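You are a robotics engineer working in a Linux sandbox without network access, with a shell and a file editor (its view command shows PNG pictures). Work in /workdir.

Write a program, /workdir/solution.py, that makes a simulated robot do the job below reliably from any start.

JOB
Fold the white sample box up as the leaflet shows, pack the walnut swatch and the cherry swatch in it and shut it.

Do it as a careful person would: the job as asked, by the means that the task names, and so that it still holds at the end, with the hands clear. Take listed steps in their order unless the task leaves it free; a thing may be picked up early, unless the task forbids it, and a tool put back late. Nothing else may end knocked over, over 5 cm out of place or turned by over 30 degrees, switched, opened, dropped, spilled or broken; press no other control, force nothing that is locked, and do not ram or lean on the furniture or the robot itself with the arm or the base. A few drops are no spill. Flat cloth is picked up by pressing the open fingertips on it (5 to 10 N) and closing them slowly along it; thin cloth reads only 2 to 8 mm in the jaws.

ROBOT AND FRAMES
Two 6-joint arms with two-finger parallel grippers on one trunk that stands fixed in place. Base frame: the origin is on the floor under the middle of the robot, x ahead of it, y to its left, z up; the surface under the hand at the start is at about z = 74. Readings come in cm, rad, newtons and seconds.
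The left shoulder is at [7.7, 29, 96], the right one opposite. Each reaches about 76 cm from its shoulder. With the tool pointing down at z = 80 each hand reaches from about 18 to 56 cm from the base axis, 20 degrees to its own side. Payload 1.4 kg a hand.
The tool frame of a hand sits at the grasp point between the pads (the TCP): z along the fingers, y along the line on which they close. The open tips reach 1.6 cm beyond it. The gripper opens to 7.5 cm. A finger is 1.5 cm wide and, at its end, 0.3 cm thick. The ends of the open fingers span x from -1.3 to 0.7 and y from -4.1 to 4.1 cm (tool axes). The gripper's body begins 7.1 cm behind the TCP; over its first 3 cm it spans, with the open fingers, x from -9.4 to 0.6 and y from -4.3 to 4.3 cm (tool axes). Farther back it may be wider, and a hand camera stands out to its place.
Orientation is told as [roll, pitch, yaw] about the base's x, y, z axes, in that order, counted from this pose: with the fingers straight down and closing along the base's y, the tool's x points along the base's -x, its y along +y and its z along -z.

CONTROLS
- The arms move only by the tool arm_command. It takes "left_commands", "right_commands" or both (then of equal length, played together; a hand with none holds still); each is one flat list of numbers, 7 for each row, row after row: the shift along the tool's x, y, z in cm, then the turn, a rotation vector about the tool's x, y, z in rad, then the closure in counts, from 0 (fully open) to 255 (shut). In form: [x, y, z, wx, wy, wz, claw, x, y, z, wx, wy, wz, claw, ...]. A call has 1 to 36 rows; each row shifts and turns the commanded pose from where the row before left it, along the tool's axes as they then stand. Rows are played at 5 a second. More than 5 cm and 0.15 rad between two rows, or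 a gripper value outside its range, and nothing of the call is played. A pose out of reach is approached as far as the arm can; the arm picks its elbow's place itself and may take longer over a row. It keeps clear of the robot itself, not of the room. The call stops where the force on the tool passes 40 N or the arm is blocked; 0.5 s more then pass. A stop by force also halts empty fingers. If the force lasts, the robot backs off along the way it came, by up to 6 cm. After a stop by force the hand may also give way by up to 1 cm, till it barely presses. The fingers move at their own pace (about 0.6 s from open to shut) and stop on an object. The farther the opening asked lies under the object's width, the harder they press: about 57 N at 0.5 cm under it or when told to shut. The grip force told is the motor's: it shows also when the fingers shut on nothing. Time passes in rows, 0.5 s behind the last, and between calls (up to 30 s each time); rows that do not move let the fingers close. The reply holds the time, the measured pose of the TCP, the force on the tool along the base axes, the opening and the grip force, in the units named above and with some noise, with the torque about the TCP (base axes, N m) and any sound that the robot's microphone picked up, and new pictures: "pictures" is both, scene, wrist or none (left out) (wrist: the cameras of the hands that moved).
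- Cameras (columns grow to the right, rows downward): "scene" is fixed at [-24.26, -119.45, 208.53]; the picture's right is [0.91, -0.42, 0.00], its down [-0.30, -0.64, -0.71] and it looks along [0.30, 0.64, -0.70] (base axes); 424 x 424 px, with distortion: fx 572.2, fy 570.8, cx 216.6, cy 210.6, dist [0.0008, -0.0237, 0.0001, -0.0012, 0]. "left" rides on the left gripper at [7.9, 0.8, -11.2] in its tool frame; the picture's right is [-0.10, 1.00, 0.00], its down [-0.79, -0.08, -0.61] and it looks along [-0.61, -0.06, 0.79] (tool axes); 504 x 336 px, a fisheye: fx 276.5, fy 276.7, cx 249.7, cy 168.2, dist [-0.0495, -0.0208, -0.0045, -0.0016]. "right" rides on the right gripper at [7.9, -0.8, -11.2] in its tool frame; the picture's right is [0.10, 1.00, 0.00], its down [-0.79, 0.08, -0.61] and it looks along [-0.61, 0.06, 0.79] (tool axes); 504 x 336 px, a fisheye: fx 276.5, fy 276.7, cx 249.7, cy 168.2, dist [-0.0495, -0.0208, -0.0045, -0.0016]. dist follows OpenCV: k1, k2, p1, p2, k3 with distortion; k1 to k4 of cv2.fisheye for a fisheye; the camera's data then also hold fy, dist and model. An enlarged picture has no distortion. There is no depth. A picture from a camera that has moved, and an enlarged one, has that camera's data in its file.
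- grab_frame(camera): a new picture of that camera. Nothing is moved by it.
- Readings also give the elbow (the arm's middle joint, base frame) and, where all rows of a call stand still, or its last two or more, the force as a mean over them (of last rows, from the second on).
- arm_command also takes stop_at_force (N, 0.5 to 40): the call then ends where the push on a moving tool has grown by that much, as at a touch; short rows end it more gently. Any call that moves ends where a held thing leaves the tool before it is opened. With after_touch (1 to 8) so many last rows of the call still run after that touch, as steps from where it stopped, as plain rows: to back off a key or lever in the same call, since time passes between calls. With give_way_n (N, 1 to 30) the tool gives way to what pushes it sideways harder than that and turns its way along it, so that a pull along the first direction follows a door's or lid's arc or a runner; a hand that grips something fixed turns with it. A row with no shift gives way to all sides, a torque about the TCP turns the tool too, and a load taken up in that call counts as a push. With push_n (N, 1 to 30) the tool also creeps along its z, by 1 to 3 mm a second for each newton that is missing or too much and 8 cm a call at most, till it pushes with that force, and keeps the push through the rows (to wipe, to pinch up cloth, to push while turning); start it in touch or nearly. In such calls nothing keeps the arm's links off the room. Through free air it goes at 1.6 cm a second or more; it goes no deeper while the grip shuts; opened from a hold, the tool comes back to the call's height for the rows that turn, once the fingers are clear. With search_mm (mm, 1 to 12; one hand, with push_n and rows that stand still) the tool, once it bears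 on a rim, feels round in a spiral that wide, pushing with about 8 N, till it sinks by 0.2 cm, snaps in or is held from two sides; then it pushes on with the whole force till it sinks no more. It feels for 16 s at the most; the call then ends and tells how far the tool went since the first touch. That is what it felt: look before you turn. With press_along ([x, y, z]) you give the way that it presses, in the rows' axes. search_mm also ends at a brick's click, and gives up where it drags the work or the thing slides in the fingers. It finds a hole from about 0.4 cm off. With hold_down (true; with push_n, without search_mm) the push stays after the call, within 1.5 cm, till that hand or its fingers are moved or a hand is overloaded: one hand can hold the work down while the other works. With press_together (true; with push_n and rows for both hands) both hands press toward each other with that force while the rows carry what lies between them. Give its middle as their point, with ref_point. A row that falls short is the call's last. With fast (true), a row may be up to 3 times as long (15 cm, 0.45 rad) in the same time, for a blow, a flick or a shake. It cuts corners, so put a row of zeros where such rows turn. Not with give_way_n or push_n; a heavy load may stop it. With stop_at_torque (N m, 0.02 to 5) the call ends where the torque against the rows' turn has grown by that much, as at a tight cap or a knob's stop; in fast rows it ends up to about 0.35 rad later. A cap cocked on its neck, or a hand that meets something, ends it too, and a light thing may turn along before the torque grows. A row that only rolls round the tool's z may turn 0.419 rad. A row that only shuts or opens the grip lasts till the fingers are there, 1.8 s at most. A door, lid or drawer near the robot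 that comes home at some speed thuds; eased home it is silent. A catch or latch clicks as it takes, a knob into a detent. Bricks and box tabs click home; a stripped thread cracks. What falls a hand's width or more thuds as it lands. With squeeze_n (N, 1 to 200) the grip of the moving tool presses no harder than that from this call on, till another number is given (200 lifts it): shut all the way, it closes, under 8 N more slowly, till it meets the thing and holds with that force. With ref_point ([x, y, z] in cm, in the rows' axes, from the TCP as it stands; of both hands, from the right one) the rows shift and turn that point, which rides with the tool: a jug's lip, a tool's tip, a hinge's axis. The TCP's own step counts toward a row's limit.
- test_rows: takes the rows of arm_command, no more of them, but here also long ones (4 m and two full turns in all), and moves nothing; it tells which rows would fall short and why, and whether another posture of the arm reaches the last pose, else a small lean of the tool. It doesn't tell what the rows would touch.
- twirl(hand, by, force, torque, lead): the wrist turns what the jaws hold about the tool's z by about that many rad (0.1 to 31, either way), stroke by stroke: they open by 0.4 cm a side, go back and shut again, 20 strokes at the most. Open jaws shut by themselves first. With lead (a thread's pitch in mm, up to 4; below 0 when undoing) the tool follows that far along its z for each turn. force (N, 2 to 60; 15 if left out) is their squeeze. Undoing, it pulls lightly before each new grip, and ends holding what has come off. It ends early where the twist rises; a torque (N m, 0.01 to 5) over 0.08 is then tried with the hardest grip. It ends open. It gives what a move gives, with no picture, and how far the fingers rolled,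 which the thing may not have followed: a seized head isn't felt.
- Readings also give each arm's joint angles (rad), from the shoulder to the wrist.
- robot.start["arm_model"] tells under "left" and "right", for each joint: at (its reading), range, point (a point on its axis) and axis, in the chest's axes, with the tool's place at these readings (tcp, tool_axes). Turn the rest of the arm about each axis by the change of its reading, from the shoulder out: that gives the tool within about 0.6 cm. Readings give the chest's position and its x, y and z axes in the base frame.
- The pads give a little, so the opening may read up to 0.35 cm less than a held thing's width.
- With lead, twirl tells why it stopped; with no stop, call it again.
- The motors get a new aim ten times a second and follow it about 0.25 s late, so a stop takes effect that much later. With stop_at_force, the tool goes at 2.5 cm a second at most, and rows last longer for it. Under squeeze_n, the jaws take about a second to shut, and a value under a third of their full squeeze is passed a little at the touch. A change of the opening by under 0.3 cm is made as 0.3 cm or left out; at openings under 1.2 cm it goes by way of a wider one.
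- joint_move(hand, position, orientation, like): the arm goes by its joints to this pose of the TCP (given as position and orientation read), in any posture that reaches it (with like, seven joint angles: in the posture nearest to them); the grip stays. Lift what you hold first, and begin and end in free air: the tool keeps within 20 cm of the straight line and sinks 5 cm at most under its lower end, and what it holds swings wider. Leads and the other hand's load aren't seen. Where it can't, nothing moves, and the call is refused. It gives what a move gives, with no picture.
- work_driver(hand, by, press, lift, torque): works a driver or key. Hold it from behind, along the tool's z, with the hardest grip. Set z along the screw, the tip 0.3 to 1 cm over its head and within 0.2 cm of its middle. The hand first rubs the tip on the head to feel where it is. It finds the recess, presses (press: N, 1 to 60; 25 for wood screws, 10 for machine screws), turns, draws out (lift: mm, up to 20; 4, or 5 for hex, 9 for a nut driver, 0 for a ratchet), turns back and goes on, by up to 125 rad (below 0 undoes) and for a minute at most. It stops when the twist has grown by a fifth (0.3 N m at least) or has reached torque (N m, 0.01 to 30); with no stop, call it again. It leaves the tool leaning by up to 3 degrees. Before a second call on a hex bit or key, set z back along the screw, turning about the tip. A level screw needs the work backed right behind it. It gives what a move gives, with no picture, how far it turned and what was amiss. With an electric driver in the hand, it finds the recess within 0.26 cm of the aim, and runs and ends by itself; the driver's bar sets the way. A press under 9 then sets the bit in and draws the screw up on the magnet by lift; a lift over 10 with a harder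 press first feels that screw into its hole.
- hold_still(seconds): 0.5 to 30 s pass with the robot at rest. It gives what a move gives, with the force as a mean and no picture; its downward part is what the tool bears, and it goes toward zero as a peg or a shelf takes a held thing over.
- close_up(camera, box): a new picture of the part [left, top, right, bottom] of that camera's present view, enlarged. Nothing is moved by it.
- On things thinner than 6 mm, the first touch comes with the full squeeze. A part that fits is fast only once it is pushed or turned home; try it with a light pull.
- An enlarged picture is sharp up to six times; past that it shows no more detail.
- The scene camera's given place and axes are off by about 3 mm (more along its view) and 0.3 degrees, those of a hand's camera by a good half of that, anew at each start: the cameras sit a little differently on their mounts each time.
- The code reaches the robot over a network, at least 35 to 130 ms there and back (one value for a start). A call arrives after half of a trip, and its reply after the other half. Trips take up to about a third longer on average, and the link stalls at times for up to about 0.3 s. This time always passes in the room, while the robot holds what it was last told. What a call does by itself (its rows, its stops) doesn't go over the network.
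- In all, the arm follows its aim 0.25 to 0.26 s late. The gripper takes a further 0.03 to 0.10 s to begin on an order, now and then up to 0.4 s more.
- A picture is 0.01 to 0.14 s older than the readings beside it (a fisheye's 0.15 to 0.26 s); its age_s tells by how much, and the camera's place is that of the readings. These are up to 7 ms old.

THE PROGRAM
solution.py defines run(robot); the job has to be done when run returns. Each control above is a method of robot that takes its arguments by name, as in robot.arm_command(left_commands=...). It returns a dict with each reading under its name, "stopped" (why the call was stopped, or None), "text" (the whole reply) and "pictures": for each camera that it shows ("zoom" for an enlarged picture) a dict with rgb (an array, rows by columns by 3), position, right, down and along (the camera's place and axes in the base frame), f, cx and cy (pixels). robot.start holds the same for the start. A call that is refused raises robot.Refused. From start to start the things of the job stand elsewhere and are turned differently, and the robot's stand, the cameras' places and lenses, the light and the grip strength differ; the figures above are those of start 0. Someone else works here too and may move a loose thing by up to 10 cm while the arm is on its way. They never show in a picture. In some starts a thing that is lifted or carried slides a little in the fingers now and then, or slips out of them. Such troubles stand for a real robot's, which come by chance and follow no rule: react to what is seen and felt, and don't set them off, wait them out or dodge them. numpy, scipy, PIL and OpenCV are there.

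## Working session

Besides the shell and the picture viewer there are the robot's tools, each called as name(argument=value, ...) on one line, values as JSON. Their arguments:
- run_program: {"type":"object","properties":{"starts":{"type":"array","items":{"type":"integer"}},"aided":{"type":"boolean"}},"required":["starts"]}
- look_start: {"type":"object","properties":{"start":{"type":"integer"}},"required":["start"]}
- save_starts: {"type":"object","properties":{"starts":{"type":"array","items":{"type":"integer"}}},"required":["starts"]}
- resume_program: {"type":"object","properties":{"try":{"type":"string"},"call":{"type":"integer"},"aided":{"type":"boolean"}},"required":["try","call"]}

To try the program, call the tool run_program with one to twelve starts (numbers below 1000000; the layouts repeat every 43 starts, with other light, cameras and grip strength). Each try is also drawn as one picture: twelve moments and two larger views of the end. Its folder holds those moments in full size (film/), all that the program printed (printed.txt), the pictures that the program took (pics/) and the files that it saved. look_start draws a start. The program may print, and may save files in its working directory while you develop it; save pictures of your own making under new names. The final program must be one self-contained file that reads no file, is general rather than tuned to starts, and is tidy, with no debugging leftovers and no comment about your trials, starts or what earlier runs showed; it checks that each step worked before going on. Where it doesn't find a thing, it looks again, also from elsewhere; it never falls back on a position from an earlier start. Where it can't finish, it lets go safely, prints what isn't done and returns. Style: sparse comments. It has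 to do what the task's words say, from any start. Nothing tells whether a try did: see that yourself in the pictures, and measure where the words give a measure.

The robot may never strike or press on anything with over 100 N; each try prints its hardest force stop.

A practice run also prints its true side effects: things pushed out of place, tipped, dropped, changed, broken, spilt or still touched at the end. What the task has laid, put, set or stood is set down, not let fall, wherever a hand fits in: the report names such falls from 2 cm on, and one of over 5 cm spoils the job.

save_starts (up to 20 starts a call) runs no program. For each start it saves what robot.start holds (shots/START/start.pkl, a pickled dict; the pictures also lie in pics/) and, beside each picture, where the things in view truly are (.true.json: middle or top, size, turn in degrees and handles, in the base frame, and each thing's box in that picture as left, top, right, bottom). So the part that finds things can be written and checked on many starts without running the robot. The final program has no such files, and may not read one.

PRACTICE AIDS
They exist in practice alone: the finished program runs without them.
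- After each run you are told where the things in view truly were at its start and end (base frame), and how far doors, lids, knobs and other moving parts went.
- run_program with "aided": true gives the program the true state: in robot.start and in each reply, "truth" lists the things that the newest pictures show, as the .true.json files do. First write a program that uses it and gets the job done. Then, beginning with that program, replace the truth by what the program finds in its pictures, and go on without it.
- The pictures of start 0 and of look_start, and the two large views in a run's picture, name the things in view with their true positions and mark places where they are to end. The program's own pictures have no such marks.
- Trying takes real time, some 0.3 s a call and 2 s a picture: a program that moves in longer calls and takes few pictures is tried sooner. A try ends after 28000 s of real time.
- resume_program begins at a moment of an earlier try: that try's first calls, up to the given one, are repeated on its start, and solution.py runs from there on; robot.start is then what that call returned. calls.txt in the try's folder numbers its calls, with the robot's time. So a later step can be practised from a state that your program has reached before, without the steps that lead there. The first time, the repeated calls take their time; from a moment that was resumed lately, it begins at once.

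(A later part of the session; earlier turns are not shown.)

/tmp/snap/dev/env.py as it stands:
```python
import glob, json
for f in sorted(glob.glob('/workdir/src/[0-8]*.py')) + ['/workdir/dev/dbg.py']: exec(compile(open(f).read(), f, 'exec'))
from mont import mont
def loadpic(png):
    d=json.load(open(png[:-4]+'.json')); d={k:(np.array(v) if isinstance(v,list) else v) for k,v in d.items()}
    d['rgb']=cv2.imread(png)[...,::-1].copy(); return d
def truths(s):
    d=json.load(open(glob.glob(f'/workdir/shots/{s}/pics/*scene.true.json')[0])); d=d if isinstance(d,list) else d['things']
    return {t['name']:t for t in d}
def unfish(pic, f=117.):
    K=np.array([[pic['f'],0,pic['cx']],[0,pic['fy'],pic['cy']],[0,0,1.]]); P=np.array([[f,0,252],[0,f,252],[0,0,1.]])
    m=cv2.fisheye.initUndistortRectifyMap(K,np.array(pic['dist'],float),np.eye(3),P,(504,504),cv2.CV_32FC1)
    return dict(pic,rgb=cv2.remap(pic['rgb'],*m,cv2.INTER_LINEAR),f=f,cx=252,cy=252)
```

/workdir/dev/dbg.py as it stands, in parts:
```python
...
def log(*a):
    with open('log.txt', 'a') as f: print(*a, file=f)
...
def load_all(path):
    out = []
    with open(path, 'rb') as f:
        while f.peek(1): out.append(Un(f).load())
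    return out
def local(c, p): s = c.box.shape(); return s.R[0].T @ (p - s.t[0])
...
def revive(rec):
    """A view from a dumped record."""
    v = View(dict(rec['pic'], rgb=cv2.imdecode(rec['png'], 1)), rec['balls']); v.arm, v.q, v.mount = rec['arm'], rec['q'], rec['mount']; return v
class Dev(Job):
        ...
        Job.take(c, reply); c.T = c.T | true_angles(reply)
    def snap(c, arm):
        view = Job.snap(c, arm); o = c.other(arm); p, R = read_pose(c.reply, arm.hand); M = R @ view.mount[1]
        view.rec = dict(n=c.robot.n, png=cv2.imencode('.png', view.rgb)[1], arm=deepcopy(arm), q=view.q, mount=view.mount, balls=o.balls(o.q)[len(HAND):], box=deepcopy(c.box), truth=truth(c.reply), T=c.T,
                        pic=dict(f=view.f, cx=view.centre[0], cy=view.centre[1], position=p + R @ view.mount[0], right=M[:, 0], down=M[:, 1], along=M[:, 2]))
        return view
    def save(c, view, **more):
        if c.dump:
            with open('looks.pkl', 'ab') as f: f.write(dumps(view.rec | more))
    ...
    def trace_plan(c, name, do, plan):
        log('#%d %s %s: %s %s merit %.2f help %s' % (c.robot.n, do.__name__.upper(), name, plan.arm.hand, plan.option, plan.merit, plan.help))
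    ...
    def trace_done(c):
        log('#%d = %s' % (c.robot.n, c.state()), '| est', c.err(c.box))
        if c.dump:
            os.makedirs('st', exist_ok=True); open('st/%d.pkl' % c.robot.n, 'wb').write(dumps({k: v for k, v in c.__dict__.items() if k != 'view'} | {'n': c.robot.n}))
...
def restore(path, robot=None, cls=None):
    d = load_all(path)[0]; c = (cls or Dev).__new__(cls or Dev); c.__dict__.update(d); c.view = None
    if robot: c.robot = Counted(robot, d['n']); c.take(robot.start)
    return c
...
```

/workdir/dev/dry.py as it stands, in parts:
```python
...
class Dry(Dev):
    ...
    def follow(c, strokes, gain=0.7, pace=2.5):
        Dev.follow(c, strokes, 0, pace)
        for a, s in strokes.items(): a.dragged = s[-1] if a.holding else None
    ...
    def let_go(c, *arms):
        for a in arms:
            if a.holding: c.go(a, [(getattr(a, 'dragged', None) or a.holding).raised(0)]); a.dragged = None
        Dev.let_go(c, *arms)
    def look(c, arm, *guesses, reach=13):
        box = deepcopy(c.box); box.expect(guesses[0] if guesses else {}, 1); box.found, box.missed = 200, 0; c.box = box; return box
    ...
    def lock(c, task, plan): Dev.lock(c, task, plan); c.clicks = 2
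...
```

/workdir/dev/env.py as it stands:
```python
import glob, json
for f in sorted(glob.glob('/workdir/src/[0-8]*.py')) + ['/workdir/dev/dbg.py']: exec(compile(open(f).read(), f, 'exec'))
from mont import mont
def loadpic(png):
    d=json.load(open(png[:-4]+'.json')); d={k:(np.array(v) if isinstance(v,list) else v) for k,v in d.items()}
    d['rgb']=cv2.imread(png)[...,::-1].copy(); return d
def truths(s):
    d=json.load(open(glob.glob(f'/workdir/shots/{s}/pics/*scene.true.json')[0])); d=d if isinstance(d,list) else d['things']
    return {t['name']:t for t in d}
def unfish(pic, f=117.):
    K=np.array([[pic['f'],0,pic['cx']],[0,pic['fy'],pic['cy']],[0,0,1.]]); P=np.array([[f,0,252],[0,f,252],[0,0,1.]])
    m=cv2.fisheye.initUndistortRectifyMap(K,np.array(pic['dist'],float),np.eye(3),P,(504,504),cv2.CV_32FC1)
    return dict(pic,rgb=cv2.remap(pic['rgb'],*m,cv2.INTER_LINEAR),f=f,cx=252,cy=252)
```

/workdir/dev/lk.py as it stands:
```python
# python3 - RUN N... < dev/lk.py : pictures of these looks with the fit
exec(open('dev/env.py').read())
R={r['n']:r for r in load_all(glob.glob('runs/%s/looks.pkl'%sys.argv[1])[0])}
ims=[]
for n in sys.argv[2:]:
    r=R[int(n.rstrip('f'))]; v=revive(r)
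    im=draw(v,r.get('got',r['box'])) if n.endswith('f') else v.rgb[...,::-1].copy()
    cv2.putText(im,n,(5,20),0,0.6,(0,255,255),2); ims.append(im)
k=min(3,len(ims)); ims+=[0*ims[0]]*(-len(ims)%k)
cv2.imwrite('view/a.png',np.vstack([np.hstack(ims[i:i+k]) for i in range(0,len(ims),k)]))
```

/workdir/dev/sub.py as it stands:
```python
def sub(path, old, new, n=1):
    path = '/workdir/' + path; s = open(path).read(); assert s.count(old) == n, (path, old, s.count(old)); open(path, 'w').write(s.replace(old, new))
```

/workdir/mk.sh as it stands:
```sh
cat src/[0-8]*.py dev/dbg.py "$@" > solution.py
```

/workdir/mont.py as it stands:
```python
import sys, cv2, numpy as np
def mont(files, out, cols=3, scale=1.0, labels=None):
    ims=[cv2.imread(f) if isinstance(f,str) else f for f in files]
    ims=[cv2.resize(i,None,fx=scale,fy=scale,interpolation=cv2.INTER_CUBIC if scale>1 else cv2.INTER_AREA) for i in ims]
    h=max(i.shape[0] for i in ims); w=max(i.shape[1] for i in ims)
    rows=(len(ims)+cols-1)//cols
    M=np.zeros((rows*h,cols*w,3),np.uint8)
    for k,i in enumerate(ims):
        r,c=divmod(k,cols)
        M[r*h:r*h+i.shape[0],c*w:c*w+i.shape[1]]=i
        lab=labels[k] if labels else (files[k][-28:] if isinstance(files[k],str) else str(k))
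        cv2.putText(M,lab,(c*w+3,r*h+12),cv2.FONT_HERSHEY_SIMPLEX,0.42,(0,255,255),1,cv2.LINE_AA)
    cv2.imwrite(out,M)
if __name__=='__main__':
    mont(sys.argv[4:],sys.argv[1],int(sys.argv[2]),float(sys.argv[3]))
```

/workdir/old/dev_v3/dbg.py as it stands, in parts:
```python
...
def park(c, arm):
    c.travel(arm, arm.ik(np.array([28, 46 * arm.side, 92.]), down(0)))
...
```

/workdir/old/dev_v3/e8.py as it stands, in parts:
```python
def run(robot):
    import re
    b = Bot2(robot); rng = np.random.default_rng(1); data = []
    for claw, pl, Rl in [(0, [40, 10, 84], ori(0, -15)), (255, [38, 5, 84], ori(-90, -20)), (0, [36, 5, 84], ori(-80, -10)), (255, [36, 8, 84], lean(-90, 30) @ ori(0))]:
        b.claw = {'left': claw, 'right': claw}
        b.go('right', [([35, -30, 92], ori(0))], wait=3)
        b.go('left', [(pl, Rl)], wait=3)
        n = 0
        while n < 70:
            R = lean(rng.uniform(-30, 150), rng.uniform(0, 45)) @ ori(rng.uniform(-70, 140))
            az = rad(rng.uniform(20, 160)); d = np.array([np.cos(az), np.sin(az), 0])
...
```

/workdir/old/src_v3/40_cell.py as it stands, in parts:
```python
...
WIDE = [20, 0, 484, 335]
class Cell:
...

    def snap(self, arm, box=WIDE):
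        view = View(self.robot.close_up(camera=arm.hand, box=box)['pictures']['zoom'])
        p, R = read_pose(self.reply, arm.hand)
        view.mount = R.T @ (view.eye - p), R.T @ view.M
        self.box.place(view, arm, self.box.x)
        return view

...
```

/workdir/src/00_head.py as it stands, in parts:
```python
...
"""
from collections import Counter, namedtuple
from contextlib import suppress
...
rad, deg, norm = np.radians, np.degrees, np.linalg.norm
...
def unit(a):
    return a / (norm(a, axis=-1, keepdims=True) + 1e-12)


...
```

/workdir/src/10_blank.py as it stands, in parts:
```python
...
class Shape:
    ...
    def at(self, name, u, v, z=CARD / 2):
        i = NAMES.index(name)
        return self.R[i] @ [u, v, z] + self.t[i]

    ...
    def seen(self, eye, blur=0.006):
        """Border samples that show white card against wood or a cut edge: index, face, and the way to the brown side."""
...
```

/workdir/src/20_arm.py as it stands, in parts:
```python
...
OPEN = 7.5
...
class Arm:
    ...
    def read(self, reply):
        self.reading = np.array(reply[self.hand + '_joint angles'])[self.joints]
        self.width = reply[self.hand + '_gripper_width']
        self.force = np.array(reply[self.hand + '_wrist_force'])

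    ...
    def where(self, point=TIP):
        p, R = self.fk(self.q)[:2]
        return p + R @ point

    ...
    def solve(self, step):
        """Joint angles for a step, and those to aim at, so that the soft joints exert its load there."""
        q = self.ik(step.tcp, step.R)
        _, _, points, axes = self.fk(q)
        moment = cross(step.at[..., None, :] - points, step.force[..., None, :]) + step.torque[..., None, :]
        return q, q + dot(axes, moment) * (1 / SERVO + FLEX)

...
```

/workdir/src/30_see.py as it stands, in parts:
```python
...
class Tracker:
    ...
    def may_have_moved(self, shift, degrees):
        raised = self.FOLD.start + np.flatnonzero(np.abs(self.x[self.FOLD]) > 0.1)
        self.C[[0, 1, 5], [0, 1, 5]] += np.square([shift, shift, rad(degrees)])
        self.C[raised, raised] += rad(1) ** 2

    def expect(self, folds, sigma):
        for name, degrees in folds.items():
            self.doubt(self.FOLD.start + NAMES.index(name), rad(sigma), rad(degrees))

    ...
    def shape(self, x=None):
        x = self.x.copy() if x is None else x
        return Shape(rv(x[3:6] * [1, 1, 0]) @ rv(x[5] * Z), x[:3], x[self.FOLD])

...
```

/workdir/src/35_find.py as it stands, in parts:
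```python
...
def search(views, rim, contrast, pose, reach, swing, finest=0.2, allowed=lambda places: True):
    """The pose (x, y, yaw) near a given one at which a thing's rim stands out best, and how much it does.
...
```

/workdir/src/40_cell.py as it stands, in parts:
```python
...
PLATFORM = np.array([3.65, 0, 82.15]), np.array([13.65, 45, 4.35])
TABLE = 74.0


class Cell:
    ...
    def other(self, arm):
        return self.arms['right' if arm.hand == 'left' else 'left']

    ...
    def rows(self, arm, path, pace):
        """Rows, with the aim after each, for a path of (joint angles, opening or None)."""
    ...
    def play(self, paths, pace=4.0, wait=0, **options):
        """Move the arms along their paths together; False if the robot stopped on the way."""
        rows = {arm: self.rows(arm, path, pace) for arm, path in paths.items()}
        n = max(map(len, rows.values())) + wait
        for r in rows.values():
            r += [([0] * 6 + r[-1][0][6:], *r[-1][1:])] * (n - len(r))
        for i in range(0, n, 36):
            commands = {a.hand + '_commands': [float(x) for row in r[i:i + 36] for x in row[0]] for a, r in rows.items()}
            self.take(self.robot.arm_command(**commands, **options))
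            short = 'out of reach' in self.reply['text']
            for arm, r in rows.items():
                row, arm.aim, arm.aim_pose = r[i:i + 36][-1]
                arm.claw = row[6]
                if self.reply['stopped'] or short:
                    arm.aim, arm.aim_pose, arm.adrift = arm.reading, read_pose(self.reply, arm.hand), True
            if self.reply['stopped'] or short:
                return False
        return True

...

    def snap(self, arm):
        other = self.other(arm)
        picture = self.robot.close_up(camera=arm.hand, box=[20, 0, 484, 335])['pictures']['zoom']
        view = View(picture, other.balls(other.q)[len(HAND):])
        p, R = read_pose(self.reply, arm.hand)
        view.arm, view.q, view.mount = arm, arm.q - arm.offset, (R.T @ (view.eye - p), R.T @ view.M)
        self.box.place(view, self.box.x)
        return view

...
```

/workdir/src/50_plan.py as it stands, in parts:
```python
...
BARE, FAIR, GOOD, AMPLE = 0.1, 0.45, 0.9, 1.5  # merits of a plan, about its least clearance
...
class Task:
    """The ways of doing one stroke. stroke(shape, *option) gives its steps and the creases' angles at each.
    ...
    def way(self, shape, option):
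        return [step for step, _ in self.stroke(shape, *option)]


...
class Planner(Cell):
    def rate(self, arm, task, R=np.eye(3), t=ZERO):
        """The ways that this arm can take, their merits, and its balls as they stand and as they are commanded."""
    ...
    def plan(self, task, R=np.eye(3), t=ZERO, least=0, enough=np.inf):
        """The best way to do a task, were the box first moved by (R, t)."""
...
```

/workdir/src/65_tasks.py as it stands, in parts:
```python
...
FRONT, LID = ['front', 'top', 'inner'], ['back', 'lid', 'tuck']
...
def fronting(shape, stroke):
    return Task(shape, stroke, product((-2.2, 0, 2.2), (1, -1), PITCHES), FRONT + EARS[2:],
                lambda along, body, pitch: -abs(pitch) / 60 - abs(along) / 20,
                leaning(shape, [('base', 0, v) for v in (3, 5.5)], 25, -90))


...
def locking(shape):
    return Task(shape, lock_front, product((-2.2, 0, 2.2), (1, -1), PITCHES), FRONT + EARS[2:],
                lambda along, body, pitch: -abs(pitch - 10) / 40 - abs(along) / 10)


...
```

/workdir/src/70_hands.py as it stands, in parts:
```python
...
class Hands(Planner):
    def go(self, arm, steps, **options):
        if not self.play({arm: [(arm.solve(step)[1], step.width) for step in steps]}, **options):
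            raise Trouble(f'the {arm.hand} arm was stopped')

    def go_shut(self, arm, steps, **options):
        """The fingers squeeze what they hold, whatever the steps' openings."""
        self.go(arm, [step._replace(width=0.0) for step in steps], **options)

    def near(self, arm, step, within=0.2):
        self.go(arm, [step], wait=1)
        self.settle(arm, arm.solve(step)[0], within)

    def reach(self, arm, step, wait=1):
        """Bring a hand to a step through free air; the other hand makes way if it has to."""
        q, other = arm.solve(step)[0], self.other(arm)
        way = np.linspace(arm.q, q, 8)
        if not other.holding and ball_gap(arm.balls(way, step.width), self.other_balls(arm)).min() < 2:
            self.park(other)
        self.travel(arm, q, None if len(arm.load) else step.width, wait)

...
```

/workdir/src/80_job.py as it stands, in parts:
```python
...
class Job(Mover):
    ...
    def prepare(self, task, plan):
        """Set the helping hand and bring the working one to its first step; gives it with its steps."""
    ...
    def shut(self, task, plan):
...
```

```bash
cd /workdir; export OMP_NUM_THREADS=1 OPENBLAS_NUM_THREADS=1; python3 - <<'EOF'
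exec(open('dev/sub.py').read())
p='src/40_cell.py'
sub(p,'''            short = 'out of reach' in self.reply['text']
''','''            short = 'out of reach' in self.reply['text']
            slipped = re.search(r'row (\\d+).*left the tool', self.reply['text'])
''')
sub(p,'''            if self.reply['stopped'] or short:
                return False
''','''            if slipped and not any(len(arm.load) for arm in rows):
                rest = {arm: [(aim + arm.offset, OPEN * (1 - row[6] / 255)) for row, aim, _ in r[i + int(slipped[1]) - 1:]]
                        for arm, r in rows.items()}
                return self.play(rest, pace, **options)
            if self.reply['stopped'] or short:
                return False
''')
sub(p,'''    def snap(self, arm):''','''    def snap(self, arm, box=WIDE):''')
sub(p,"box=[20, 0, 484, 335]","box=box")
sub(p,"TABLE = 74.0\n","TABLE = 74.0\nWIDE, NARROW = [20, 0, 484, 335], [90, 0, 410, 20]  # parts of a hand camera's picture\n")
sub('src/00_head.py',"from collections","import re\nfrom collections")
sub('dev/dbg.py',"def snap(c, arm):\n        view = Job.snap(c, arm)","def snap(c, arm, box=WIDE):\n        view = Job.snap(c, arm, box)")
EOF
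cat > dev/e2.py <<'EOF'
def tour(c, k=5):
    c.let_go(*c.arms.values()); shape = c.box.shape(); target = shape.at('base', 0, -6, 2); seen = []
    task = Task(shape, gaze, product([target], (24, 28, 32), range(-120, 121, 30), (0, 15, 30, 45)))
    for _ in range(k):
        ch = []
        for arm in c.arms.values():
            good, merit, _ = c.rate(arm, task)
            for i in good[merit > GOOD]:
                step, = task.way(shape, task.options[i]); eye = step.tcp + step.R @ [7.9, 0, -11.2]
                ch.append((min([norm(unit(eye - target) - e) for e in seen] + [9]) - abs(task.options[i][1] - 28) / 40 - 0.02 * norm(arm.solve(step)[0] - arm.q) - (not seen) * task.options[i][3], i, arm, step, eye))
        _, i, arm, step, eye = max(ch, key=lambda a: a[0]); seen.append(unit(eye - target))
        c.park(c.other(arm)); c.reach(arm, step, wait=2); c.box.expect({n: c.T[n] for n in c.T}, 2); c.box.may_have_moved(0.4, 1.5); c.look(arm)
        v = c.snap(arm, NARROW); c.save(v, narrow=True); log('   gaze', c.robot.n, task.options[i][1:], local(c, eye))
def say(c, arm, what): log('    #%d %s w%.2f z%.2f' % (c.robot.n, what, arm.width, local(c, arm.where())[2]), [c.T[k] for k in FRONT], c.clicks)
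def roll(c, r=0.75):
    task = fronting(c.box.shape(), roll_front); plan = c.plan(task); c.trace_plan('front', c.roll_over, plan)
    arm, steps = c.prepare(task, plan); c.clicks = 0
    c.near(arm, steps[1]); c.follow({arm: steps[2:-3]}, gain=0.5); shut = steps[-3]._replace(at=steps[-3].at + (r - 0.4) * Z)
    for squeeze in (25, 35, 45, 55):
        if arm.width > 1.15: c.go_shut(arm, [shut], wait=5, squeeze_n=squeeze); say(c, arm, 'pinch %d' % squeeze)
    for squeeze, push in ((12, 0), (12, 8), (12, 14), (6, 10), (12, 20)):
        c.go_shut(arm, [shut._replace(force=-push * Z)], pace=1.5, wait=4, squeeze_n=squeeze); say(c, arm, 'seat %d %d' % (squeeze, push))
    c.go(arm, steps[-2:-1], wait=1, squeeze_n=200); say(c, arm, 'open'); c.go(arm, steps[-1:], pace=3, wait=2); say(c, arm, 'up')
def run(robot):
    c = restore('/workdir/runs/064_start11/st/504.pkl', robot)
    tour(c); c.trace_done(); roll(c); tour(c); c.trace_done()
    if sum(c.T[k] for k in FRONT) > 245:
        task = locking(c.box.shape()); plan = c.plan(task); c.trace_plan('front', c.lock, plan); c.lock(task, plan); say(c, plan.arm, 'locked'); tour(c, 3); c.trace_done()
EOF
sh mk.sh dev/e2.py; sed -n 1,67p dev/dry.py
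```

```text
# kinematic dry run with perfect sight:  python3 - START... < dev/dry.py   (logs in /tmp/dry/START/log.txt)
exec(open('dev/env.py').read())
GEO = pickle.load(open('dev/geo.pkl', 'rb'))
class Fake:
    class Refused(Exception): pass
    def __init__(s, n):
        s.start = pickle.load(open(f'/workdir/shots/{n}/start.pkl', 'rb')); s.arms = {h: Arm(s.start, h) for h in HANDS}
        s.rep = dict(s.start); s.pose = {h: a.aim_pose for h, a in s.arms.items()}; s.q = {h: a.aim for h, a in s.arms.items()}; s.floor = {h: 0 for h in HANDS}
    def arm_command(s, **k):
        s.rep = dict(s.rep, stopped=None, text='')
        for h, a in s.arms.items():
            rows = np.reshape(k.get(h + '_commands', []), (-1, 7)); p, R = s.pose[h]
            assert len(rows) <= 36
            if len(rows) and 'squeeze_n' in k: s.floor[h] = 4.65 * (k['squeeze_n'] == 30)
            for r in rows:
                assert norm(r[:3]) <= 5 and norm(r[3:6]) <= 0.15 and 0 <= r[6] <= 255, r
                p, R = p + R @ r[:3], R @ rv(r[3:6]); s.q[h] = a.ik(p, R)
                if a.margin(s.q[h]) < -0.002: s.rep['text'] = 'LIMIT %s %s' % (h, s.q[h].round(2))
                s.rep[h + '_gripper_width'] = max(s.floor[h], 7.5 * (1 - r[6] / 255))
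            s.pose[h] = p, R; j = np.zeros(7); j[a.joints] = s.q[h]
            s.rep[h + '_joint angles'] = j; s.rep[h + '_position'] = p; s.rep[h + '_orientation'] = Rotation.from_matrix(R @ down()).as_euler('xyz')
        s.rep['time_s'] += 0.5 + 0.2 * max(len(v) for key, v in k.items() if 'commands' in key) / 7
        s.rep['text'] = s.rep['text'] or 'time_s'
        return s.rep
    def joint_move(s, **k): return s.rep
class Dry(Dev):
    verbose = 0; dump = True
    def route(c, arm, goal, width, k):
        t = time.time(); p = Dev.route(c, arm, goal, width, k)
        if p is None or time.time() - t > 2: log('   ROUTE', p and len(p), '%.1f s' % (time.time() - t)); open('route.pkl', 'wb').write(dumps((c, arm, goal, width)))
        return p
    def survey(c):
        T = truths(c.n0); t = T['white sample box']; g = GEO[c.n0]; c.box.put([*t['centre'][:2], t['yaw']], 0.3, 1)
        c.things['leaflet'] = leaflet_block(g['leaflet'] if c.n0 != 28 else [62, 12, 0], 74)
        sw = [t for k, t in T.items() if 'swatch' in k]; right = min([-42] + [t['centre'][1] - 8 for t in sw])
        c.top = borders([(g['near'], right), (90, right), (90, 60), (g['near'], 60)])
        for t in sw: c.note(Swatch(np.array([*t['centre'][:2], t['yaw']], float), 74, 'cherry' in t['name']))
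        assert len(sw) == 2
    def follow(c, strokes, gain=0.7, pace=2.5):
        Dev.follow(c, strokes, 0, pace)
        for a, s in strokes.items(): a.dragged = s[-1] if a.holding else None
    def settle(c, *a): pass
    def let_go(c, *arms):
        for a in arms:
            if a.holding: c.go(a, [(getattr(a, 'dragged', None) or a.holding).raised(0)]); a.dragged = None
        Dev.let_go(c, *arms)
    def look(c, arm, *guesses, reach=13):
        box = deepcopy(c.box); box.expect(guesses[0] if guesses else {}, 1); box.found, box.missed = 200, 0; c.box = box; return box
    def spot(c, view, pose, reach, floor): return Swatch(np.array(pose, float), floor, c.last.shade)
    def forget(c, s): c.last = s; Dev.forget(c, s)
    def find_swatches(c, views=(), first=()):
        if len(c.swatches) < 2: c.note(Swatch(np.array([*first[0], c.last.pose[2]]), 74, c.last.shade))
    def lock(c, task, plan): Dev.lock(c, task, plan); c.clicks = 2
    def slide(c, way, angle):
        before = c.box.pose; draggers = c.draggers; got = []
        c.draggers = lambda *a: got.append(draggers(*a)) or got[0]
        try: arm = Dev.slide(c, way, angle)
        finally: del c.draggers
        b = np.array([s[0].at for s in got[0].values()]); a = np.array([s[-1].at for s in got[0].values()]); w = (bearing(a[-1] - a[0]) - bearing(b[-1] - b[0]) + 180) % 360 - 180
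        c.box.put([*(a.mean(0) + turn(Z, w) @ ([*before[:2], 74] - b.mean(0)))[:2], before[2] + w], 0.3, 1); log('     ', len(b), 'hands ->', c.box.pose); return arm
for n in map(int, sys.argv[1:]):
    os.makedirs(f'/tmp/dry/{n}', exist_ok=True); os.chdir(f'/tmp/dry/{n}'); open('log.txt', 'w').close(); t0 = time.time()
    c = Dry(Counted(Fake(n))); c.n0 = n; print(n, end=' ')
    try: drive(c, last=os.environ.get('LAST', 'lid'))
    except Trouble as e: print('park', e)
    L = open('log.txt').read()
    print('   sim %.0f s, real %.0f s;' % (c.reply['time_s'], time.time() - t0), *['%s %d' % (k, L.count(k)) for k in ('MOVE', 'slide', 'CARRY [', 'NUDGE', 'TROUBLE', 'LIMIT')], flush=True)
```

resume_program(try="064_start11", call=504, aided=true)

```text
start 11: the program ran to its end; ended at 918 s after 103 calls; force stops 2, the hardest at 48 N; side effects: none; picture: runs/066_start11/film.png
truly, at the start (base frame, cm): white sample box middle [41.9, 12.7, 74.1], turned -3.0 degrees; walnut swatch middle [37.3, -25.7, 74.8], turned -38.0 degrees; white sample box inside top [41.9, 12.9, 74.3], turned -3.0 degrees; cherry swatch middle [58.8, -20.7, 74.8], turned 63.0 degrees; white sample box left side middle [29.9, 13.2, 74.1], turned to 0.0 degrees (shut 90.0, open 0.0); white sample box left front ear middle [29.5, 2.5, 74.1], turned to -0.0 degrees (shut 90.0, open 0.0); white sample box left back ear middle [30.4, 23.7, 74.1], turned to 0.0 degrees (shut 90.0, open 0.0); white sample box front wall middle [41.5, 2.2, 74.1], turned to -0.0 degrees (shut 90.0, open 0.0); white sample box back wall middle [42.4, 23.2, 74.1], turned to -0.0 degrees (shut 90.0, open 0.0); white sample box wall top middle [41.3, -0.5, 74.1], turned to -0.0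 degrees (shut 90.0, open 0.0); white sample box inner wall middle [41.2, -3.2, 74.1], turned to 0.0 degrees (shut 90.0, open 0.0); white sample box left lid wing middle [31.9, 34.0, 74.1], turned to 0.0 degrees (shut 90.0, open 0.0); white sample box right side middle [53.9, 12.1, 74.1], turned to 0.0 degrees (shut 90.0, open 0.0); white sample box lid middle [42.8, 33.2, 74.1], turned to 0.0 degrees (shut 90.0, open 0.0); white sample box right front ear middle [53.4, 1.4, 74.1], turned to -0.0 degrees (shut 90.0, open 0.0); white sample box right back ear middle [54.4, 22.6, 74.1], turned to 0.0 degrees (shut 90.0, open 0.0)
truly, at the end (base frame, cm): white sample box middle [43.9, 12.7, 74.1], turned -31.0 degrees; walnut swatch middle [50.3, -36.4, 74.8], turned 1.0 degrees; white sample box inside top [44.0, 12.8, 74.3], turned -31.0 degrees; cherry swatch middle [36.2, -36.4, 74.8], turned 0.0 degrees; white sample box wall top middle [39.8, 6.0, 78.9], turned to 81.3 degrees (shut 90.0, open 0.0); white sample box left front ear middle [34.1, 9.5, 76.5], turned to 89.6 degrees (shut 90.0, open 0.0); white sample box inner wall middle [40.0, 6.3, 76.6], turned to 97.7 degrees (shut 90.0, open 0.0); white sample box front wall middle [39.7, 5.7, 76.5], turned to 89.5 degrees (shut 90.0, open 0.0); white sample box left side middle [35.7, 17.7, 76.5], turned to 89.9 degrees (shut 90.0, open 0.0); white sample box right front ear middle [45.6, 2.5, 76.6], turned to 89.6 degrees (shut 90.0, open 0.0); white sample box left back ear middle [42.1, 23.2, 76.5], turned to 84.8 degrees (shut 90.0, open 0.0); white sample box right side middle [52.2, 7.6, 76.5], turned to 88.9 degrees (shut 90.0, open 0.0); white sample box right back ear middle [54.0, 15.7, 76.5],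 turned to 90.2 degrees (shut 90.0, open 0.0); white sample box back wall middle [49.4, 21.7, 74.2], turned to 0.0 degrees (shut 90.0, open 0.0); white sample box left lid wing middle [45.3, 36.2, 74.2], turned to 0.3 degrees (shut 90.0, open 0.0); white sample box lid middle [54.6, 30.2, 74.2], turned to -0.0 degrees (shut 90.0, open 0.0)
truly, parts that move: white sample box left side turns from 90 (shut) to 0 (open) degrees: 0 at the start, 0 to 160.8 on the way, 89.9 at the end; white sample box left front ear turns from 90 (shut) to 0 (open) degrees: -0 at the start, -76.5 to 172 on the way, 89.6 at the end; white sample box left back ear turns from 90 (shut) to 0 (open) degrees: 0 at the start, -76.4 to 172 on the way, 84.8 at the end; white sample box front wall turns from 90 (shut) to 0 (open) degrees: -0 at the start, -0.3 to 90.7 on the way, 89.5 at the end; white sample box back wall turns from 90 (shut) to 0 (open) degrees: -0 at the start, -0.5 to 2.2 on the way, 0 at the end; white sample box wall top turns from 90 (shut) to 0 (open) degrees: -0 at the start, -0.2 to 97.9 on the way, 81.3 at the end; white sample box inner wall turns from 90 (shut) to 0 (open) degrees: 0 at the start, 0 to 109 on the way, 97.7 at the end; white sample box left lid wing turns from 90 (shut) to 0 (open) degrees: 0 at the start, 0 to 0.5 on the way, 0.3 at the end
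```

```bash
cd /workdir; export OMP_NUM_THREADS=1 OPENBLAS_NUM_THREADS=1; cut -c1-150 runs/066_start11/log.txt; python3 - 066_start11 $(grep gaze runs/066_start11/log.txt | head -9 | awk '{print $2}') < dev/lk.py
```

```text
  #507 look l 372/93 err(-0.2 -0.3 -1)  
   gaze 508 (28, 60, 0) [-0.14 -7.86 30.  ]
  #510 look l 190/59 err(-0.2 -0.3 -0)  
   gaze 511 (28, -90, 45) [-11.24  12.07  20.45]
  #514 look r 372/75 err(-0.3 -0.2 -1)  
   gaze 515 (28, 0, 45) [-18.12 -17.1   20.45]
  #518 look r 267/62 err(-0.2 -0.3 -1)  
   gaze 519 (28, 90, 45) [ 10.94 -24.    20.45]
  #522 look r 362/18 err(-0.2 -0.0 -1)  
   gaze 523 (28, 60, 30) [  0.44 -21.83  25.29]
#523 = t=788 front=47 top=37 inner=15 FS=83 FFE=88 FBE=90 NS=88 NFE=90 NBE=85 (43.6, 12.1, 74.1, -31.0, 0) | est err(-0.2 -0.0 -1) 
#523 ROLL_OVER front: right (0, -1, 0) merit 1.39 help (('base', 0, 5.5), 25, 0.0, 45, 20, -55)
  #525 look l 320/36 err(-0.5 -0.2 -1)  
  #532 look r 263/25 err(-0.3 -0.2 -1)  
      #536 r at [ 0.3 -7.8  8.1] lag [-0.3  0.  -0.2] F [-0.  1. -1.] ff [ 0.  1. -1.] w5.9 front=67 top=42 inner=16 FS=83 (43.6, 12.1, -31.0)
      #537 r at [ 0.3 -5.2  6.7] lag [-0.3  0.2  0.1] F [-0.  1. -3.] ff [ 0.  1. -3.] w5.9 front=78 top=57 inner=21 (43.6, 12.1, -31.0)
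      #538 r at [ 0.2 -4.6  5.3] lag [-0.2  0.5 -0. ] F [-1.  1. -6.] ff [ 0. -0. -5.] w5.5 front=81 top=69 inner=28 FS=85 FFE=92 (43.6, 12.1, -31.0)
      #539 r at [ 0.3 -4.2  4.1] lag [-0.3 -0.1 -0. ] F [-1.  1. -6.] ff [ 0.  0. -5.] w4.6 front=86 top=80 inner=30 FS=88 (43.6, 12.1, -31.0)
      #540 r at [ 0.3 -4.   3.5] lag [-0.3 -0.6 -0.4] F [-1.  1. -6.] ff [-0.  1. -5.] w4.2 NFE=92 front=90 top=82 FFE=93 (43.6, 12.1, -31.0)
      #541 r at [ 0.1 -4.7  3.1] lag [-0.1 -0.5 -0.7] F [-1.  2. -5.] ff [-0.  2. -4.] w3.4 NS=90 NFE=91 top=93 inner=32 FS=90 FFE=91 (43.6, 12.1, -31
      #542 r at [ 0.2 -8.2  1.1] lag [-0.2 -0.2  0.5] F [-0.  1. -8.] ff [ 0.  2. -9.] w3.7 top=98 inner=42 (43.6, 12.1, -31.0)
      #543 r at [ 0.2 -8.1  0.1] lag [-0.2 -0.2  0.2] F [ -0.   1. -11.] ff [  0.   2. -12.] w3.7 NFE=90 inner=44 (43.6, 12.1, -31.0)
      #544 r at [ 0.3 -8.1  0.2] lag [-0.3 -0.2  0.3] F [-0.  1.  0.] ff [0. 2. 0.] w3.7 FFE=90 (43.6, 12.1, -31.0)
    #545 pinch 25 w1.94 z0.73 [88.6, 81.5, 84.7] 0
    #546 pinch 35 w0.86 z0.61 [89.9, 71.2, 109.0] 0
    #547 seat 12 0 w0.91 z0.49 [89.9, 71.7, 108.4] 0
    #548 seat 12 8 w0.90 z0.22 [89.8, 73.6, 106.7] 0
    #549 seat 12 14 w0.91 z0.21 [89.7, 76.2, 104.2] 0
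    #550 seat 6 10 w0.91 z0.20 [89.7, 78.1, 102.3] 0
    #551 seat 12 20 w0.91 z0.16 [89.7, 78.6, 101.8] 0
    #552 open w3.46 z0.36 [89.5, 78.9, 100.1] 0
    #553 up w3.46 z5.63 [89.5, 78.9, 100.1] 0
  #557 look l 220/66 err(-0.2 -0.4 0)  
   gaze 558 (28, 60, 0) [-0.02 -7.7  30.  ]
  #560 look l 168/12 err(-0.3 -0.2 0)  
   gaze 561 (28, -90, 45) [-11.08  12.07  20.46]
  #564 look r 307/58 err(-0.2 -0.1 0)  
   gaze 565 (28, 0, 45) [-17.91 -17.25  20.45]
  #568 look r 228/53 err(-0.0 -0.2 0)  
   gaze 569 (28, 90, 45) [ 11.05 -24.05  20.45]
  #572 look r 285/18 err(-0.1 -0.1 -0)  
   gaze 573 (28, 60, 30) [  0.58 -21.78  25.3 ]
#573 = t=864 front=90 top=79 inner=100 FS=89 FFE=90 FBE=90 NS=90 NFE=90 NBE=85 (43.5, 12.1, 74.1, -32.0, 0) | est err(-0.1 -0.1 -0) 
#573 LOCK front: left (0, -1, 0) merit 1.50 help None
  #576 look l 251/38 err(-0.5 -0.2 0)  
   !! #583 arm_command heard: click, click
  #586 look l 222/49 err(-0.6 -0.6 -1)  
    #596 locked w0.00 z12.49 [89.5, 81.3, 97.7] 2
  #598 look l 197/12 err(-0.4 -0.5 -1)  
   gaze 599 (28, -120, 0) [-0.22 -4.27 30.  ]
  #602 look r 191/23 err(-0.2 -0.2 -1)  
   gaze 603 (28, 60, 45) [  0.59 -27.68  20.45]
  #606 look l 281/111 err(-0.4 -0.4 -0)  
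   gaze 607 (28, -30, 45) [-21.29  -6.81  20.45]
#607 = t=917 front=90 top=81 inner=98 FS=89 FFE=90 FBE=90 NS=90 NFE=90 NBE=85 (43.9, 12.7, 74.1, -31.0, 0) | est err(-0.4 -0.4 -0) 
```

View /workdir/view/a.png

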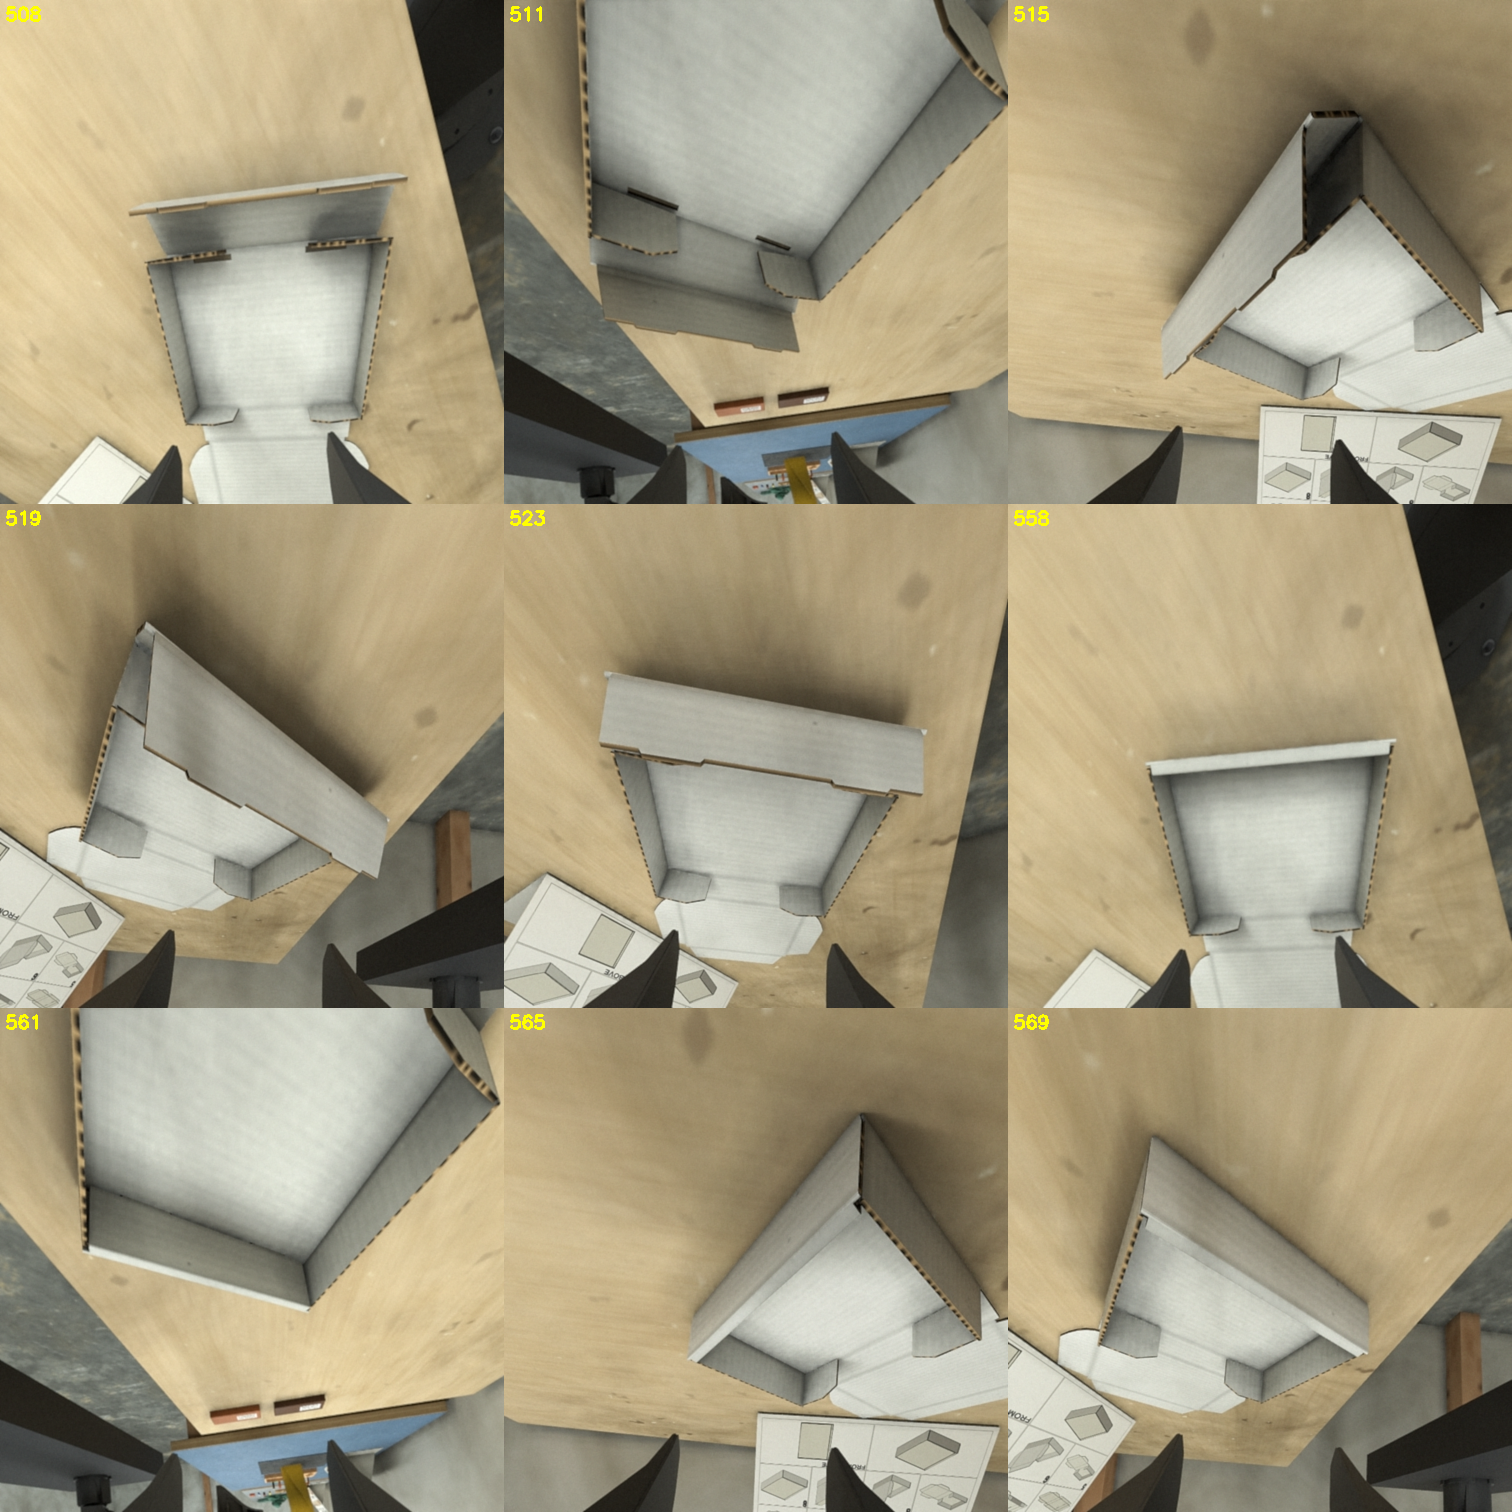

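```bash
cd /workdir; export OMP_NUM_THREADS=1 OPENBLAS_NUM_THREADS=1; python3 - <<'EOF'
exec(open('dev/env.py').read())
R={r['n']:r for r in load_all('runs/066_start11/looks.pkl')}
ims=[]
for n in (508,565,523):
    v=revive(R[n]); c=np.nan_to_num(v.tone); g=np.log(cv2.GaussianBlur(v.rgb[...,1].astype(np.float32),(0,0),0.7)+8)
    bh=cv2.morphologyEx(g,cv2.MORPH_BLACKHAT,np.ones((5,5)))
    ims.append(np.vstack([np.clip(230+x*350,0,255).astype(np.uint8)[100:480] for x in (c,c-0.6*bh)]))
cv2.imwrite('view/a.png',np.hstack(ims))
EOF
```

```text
(no output)
```

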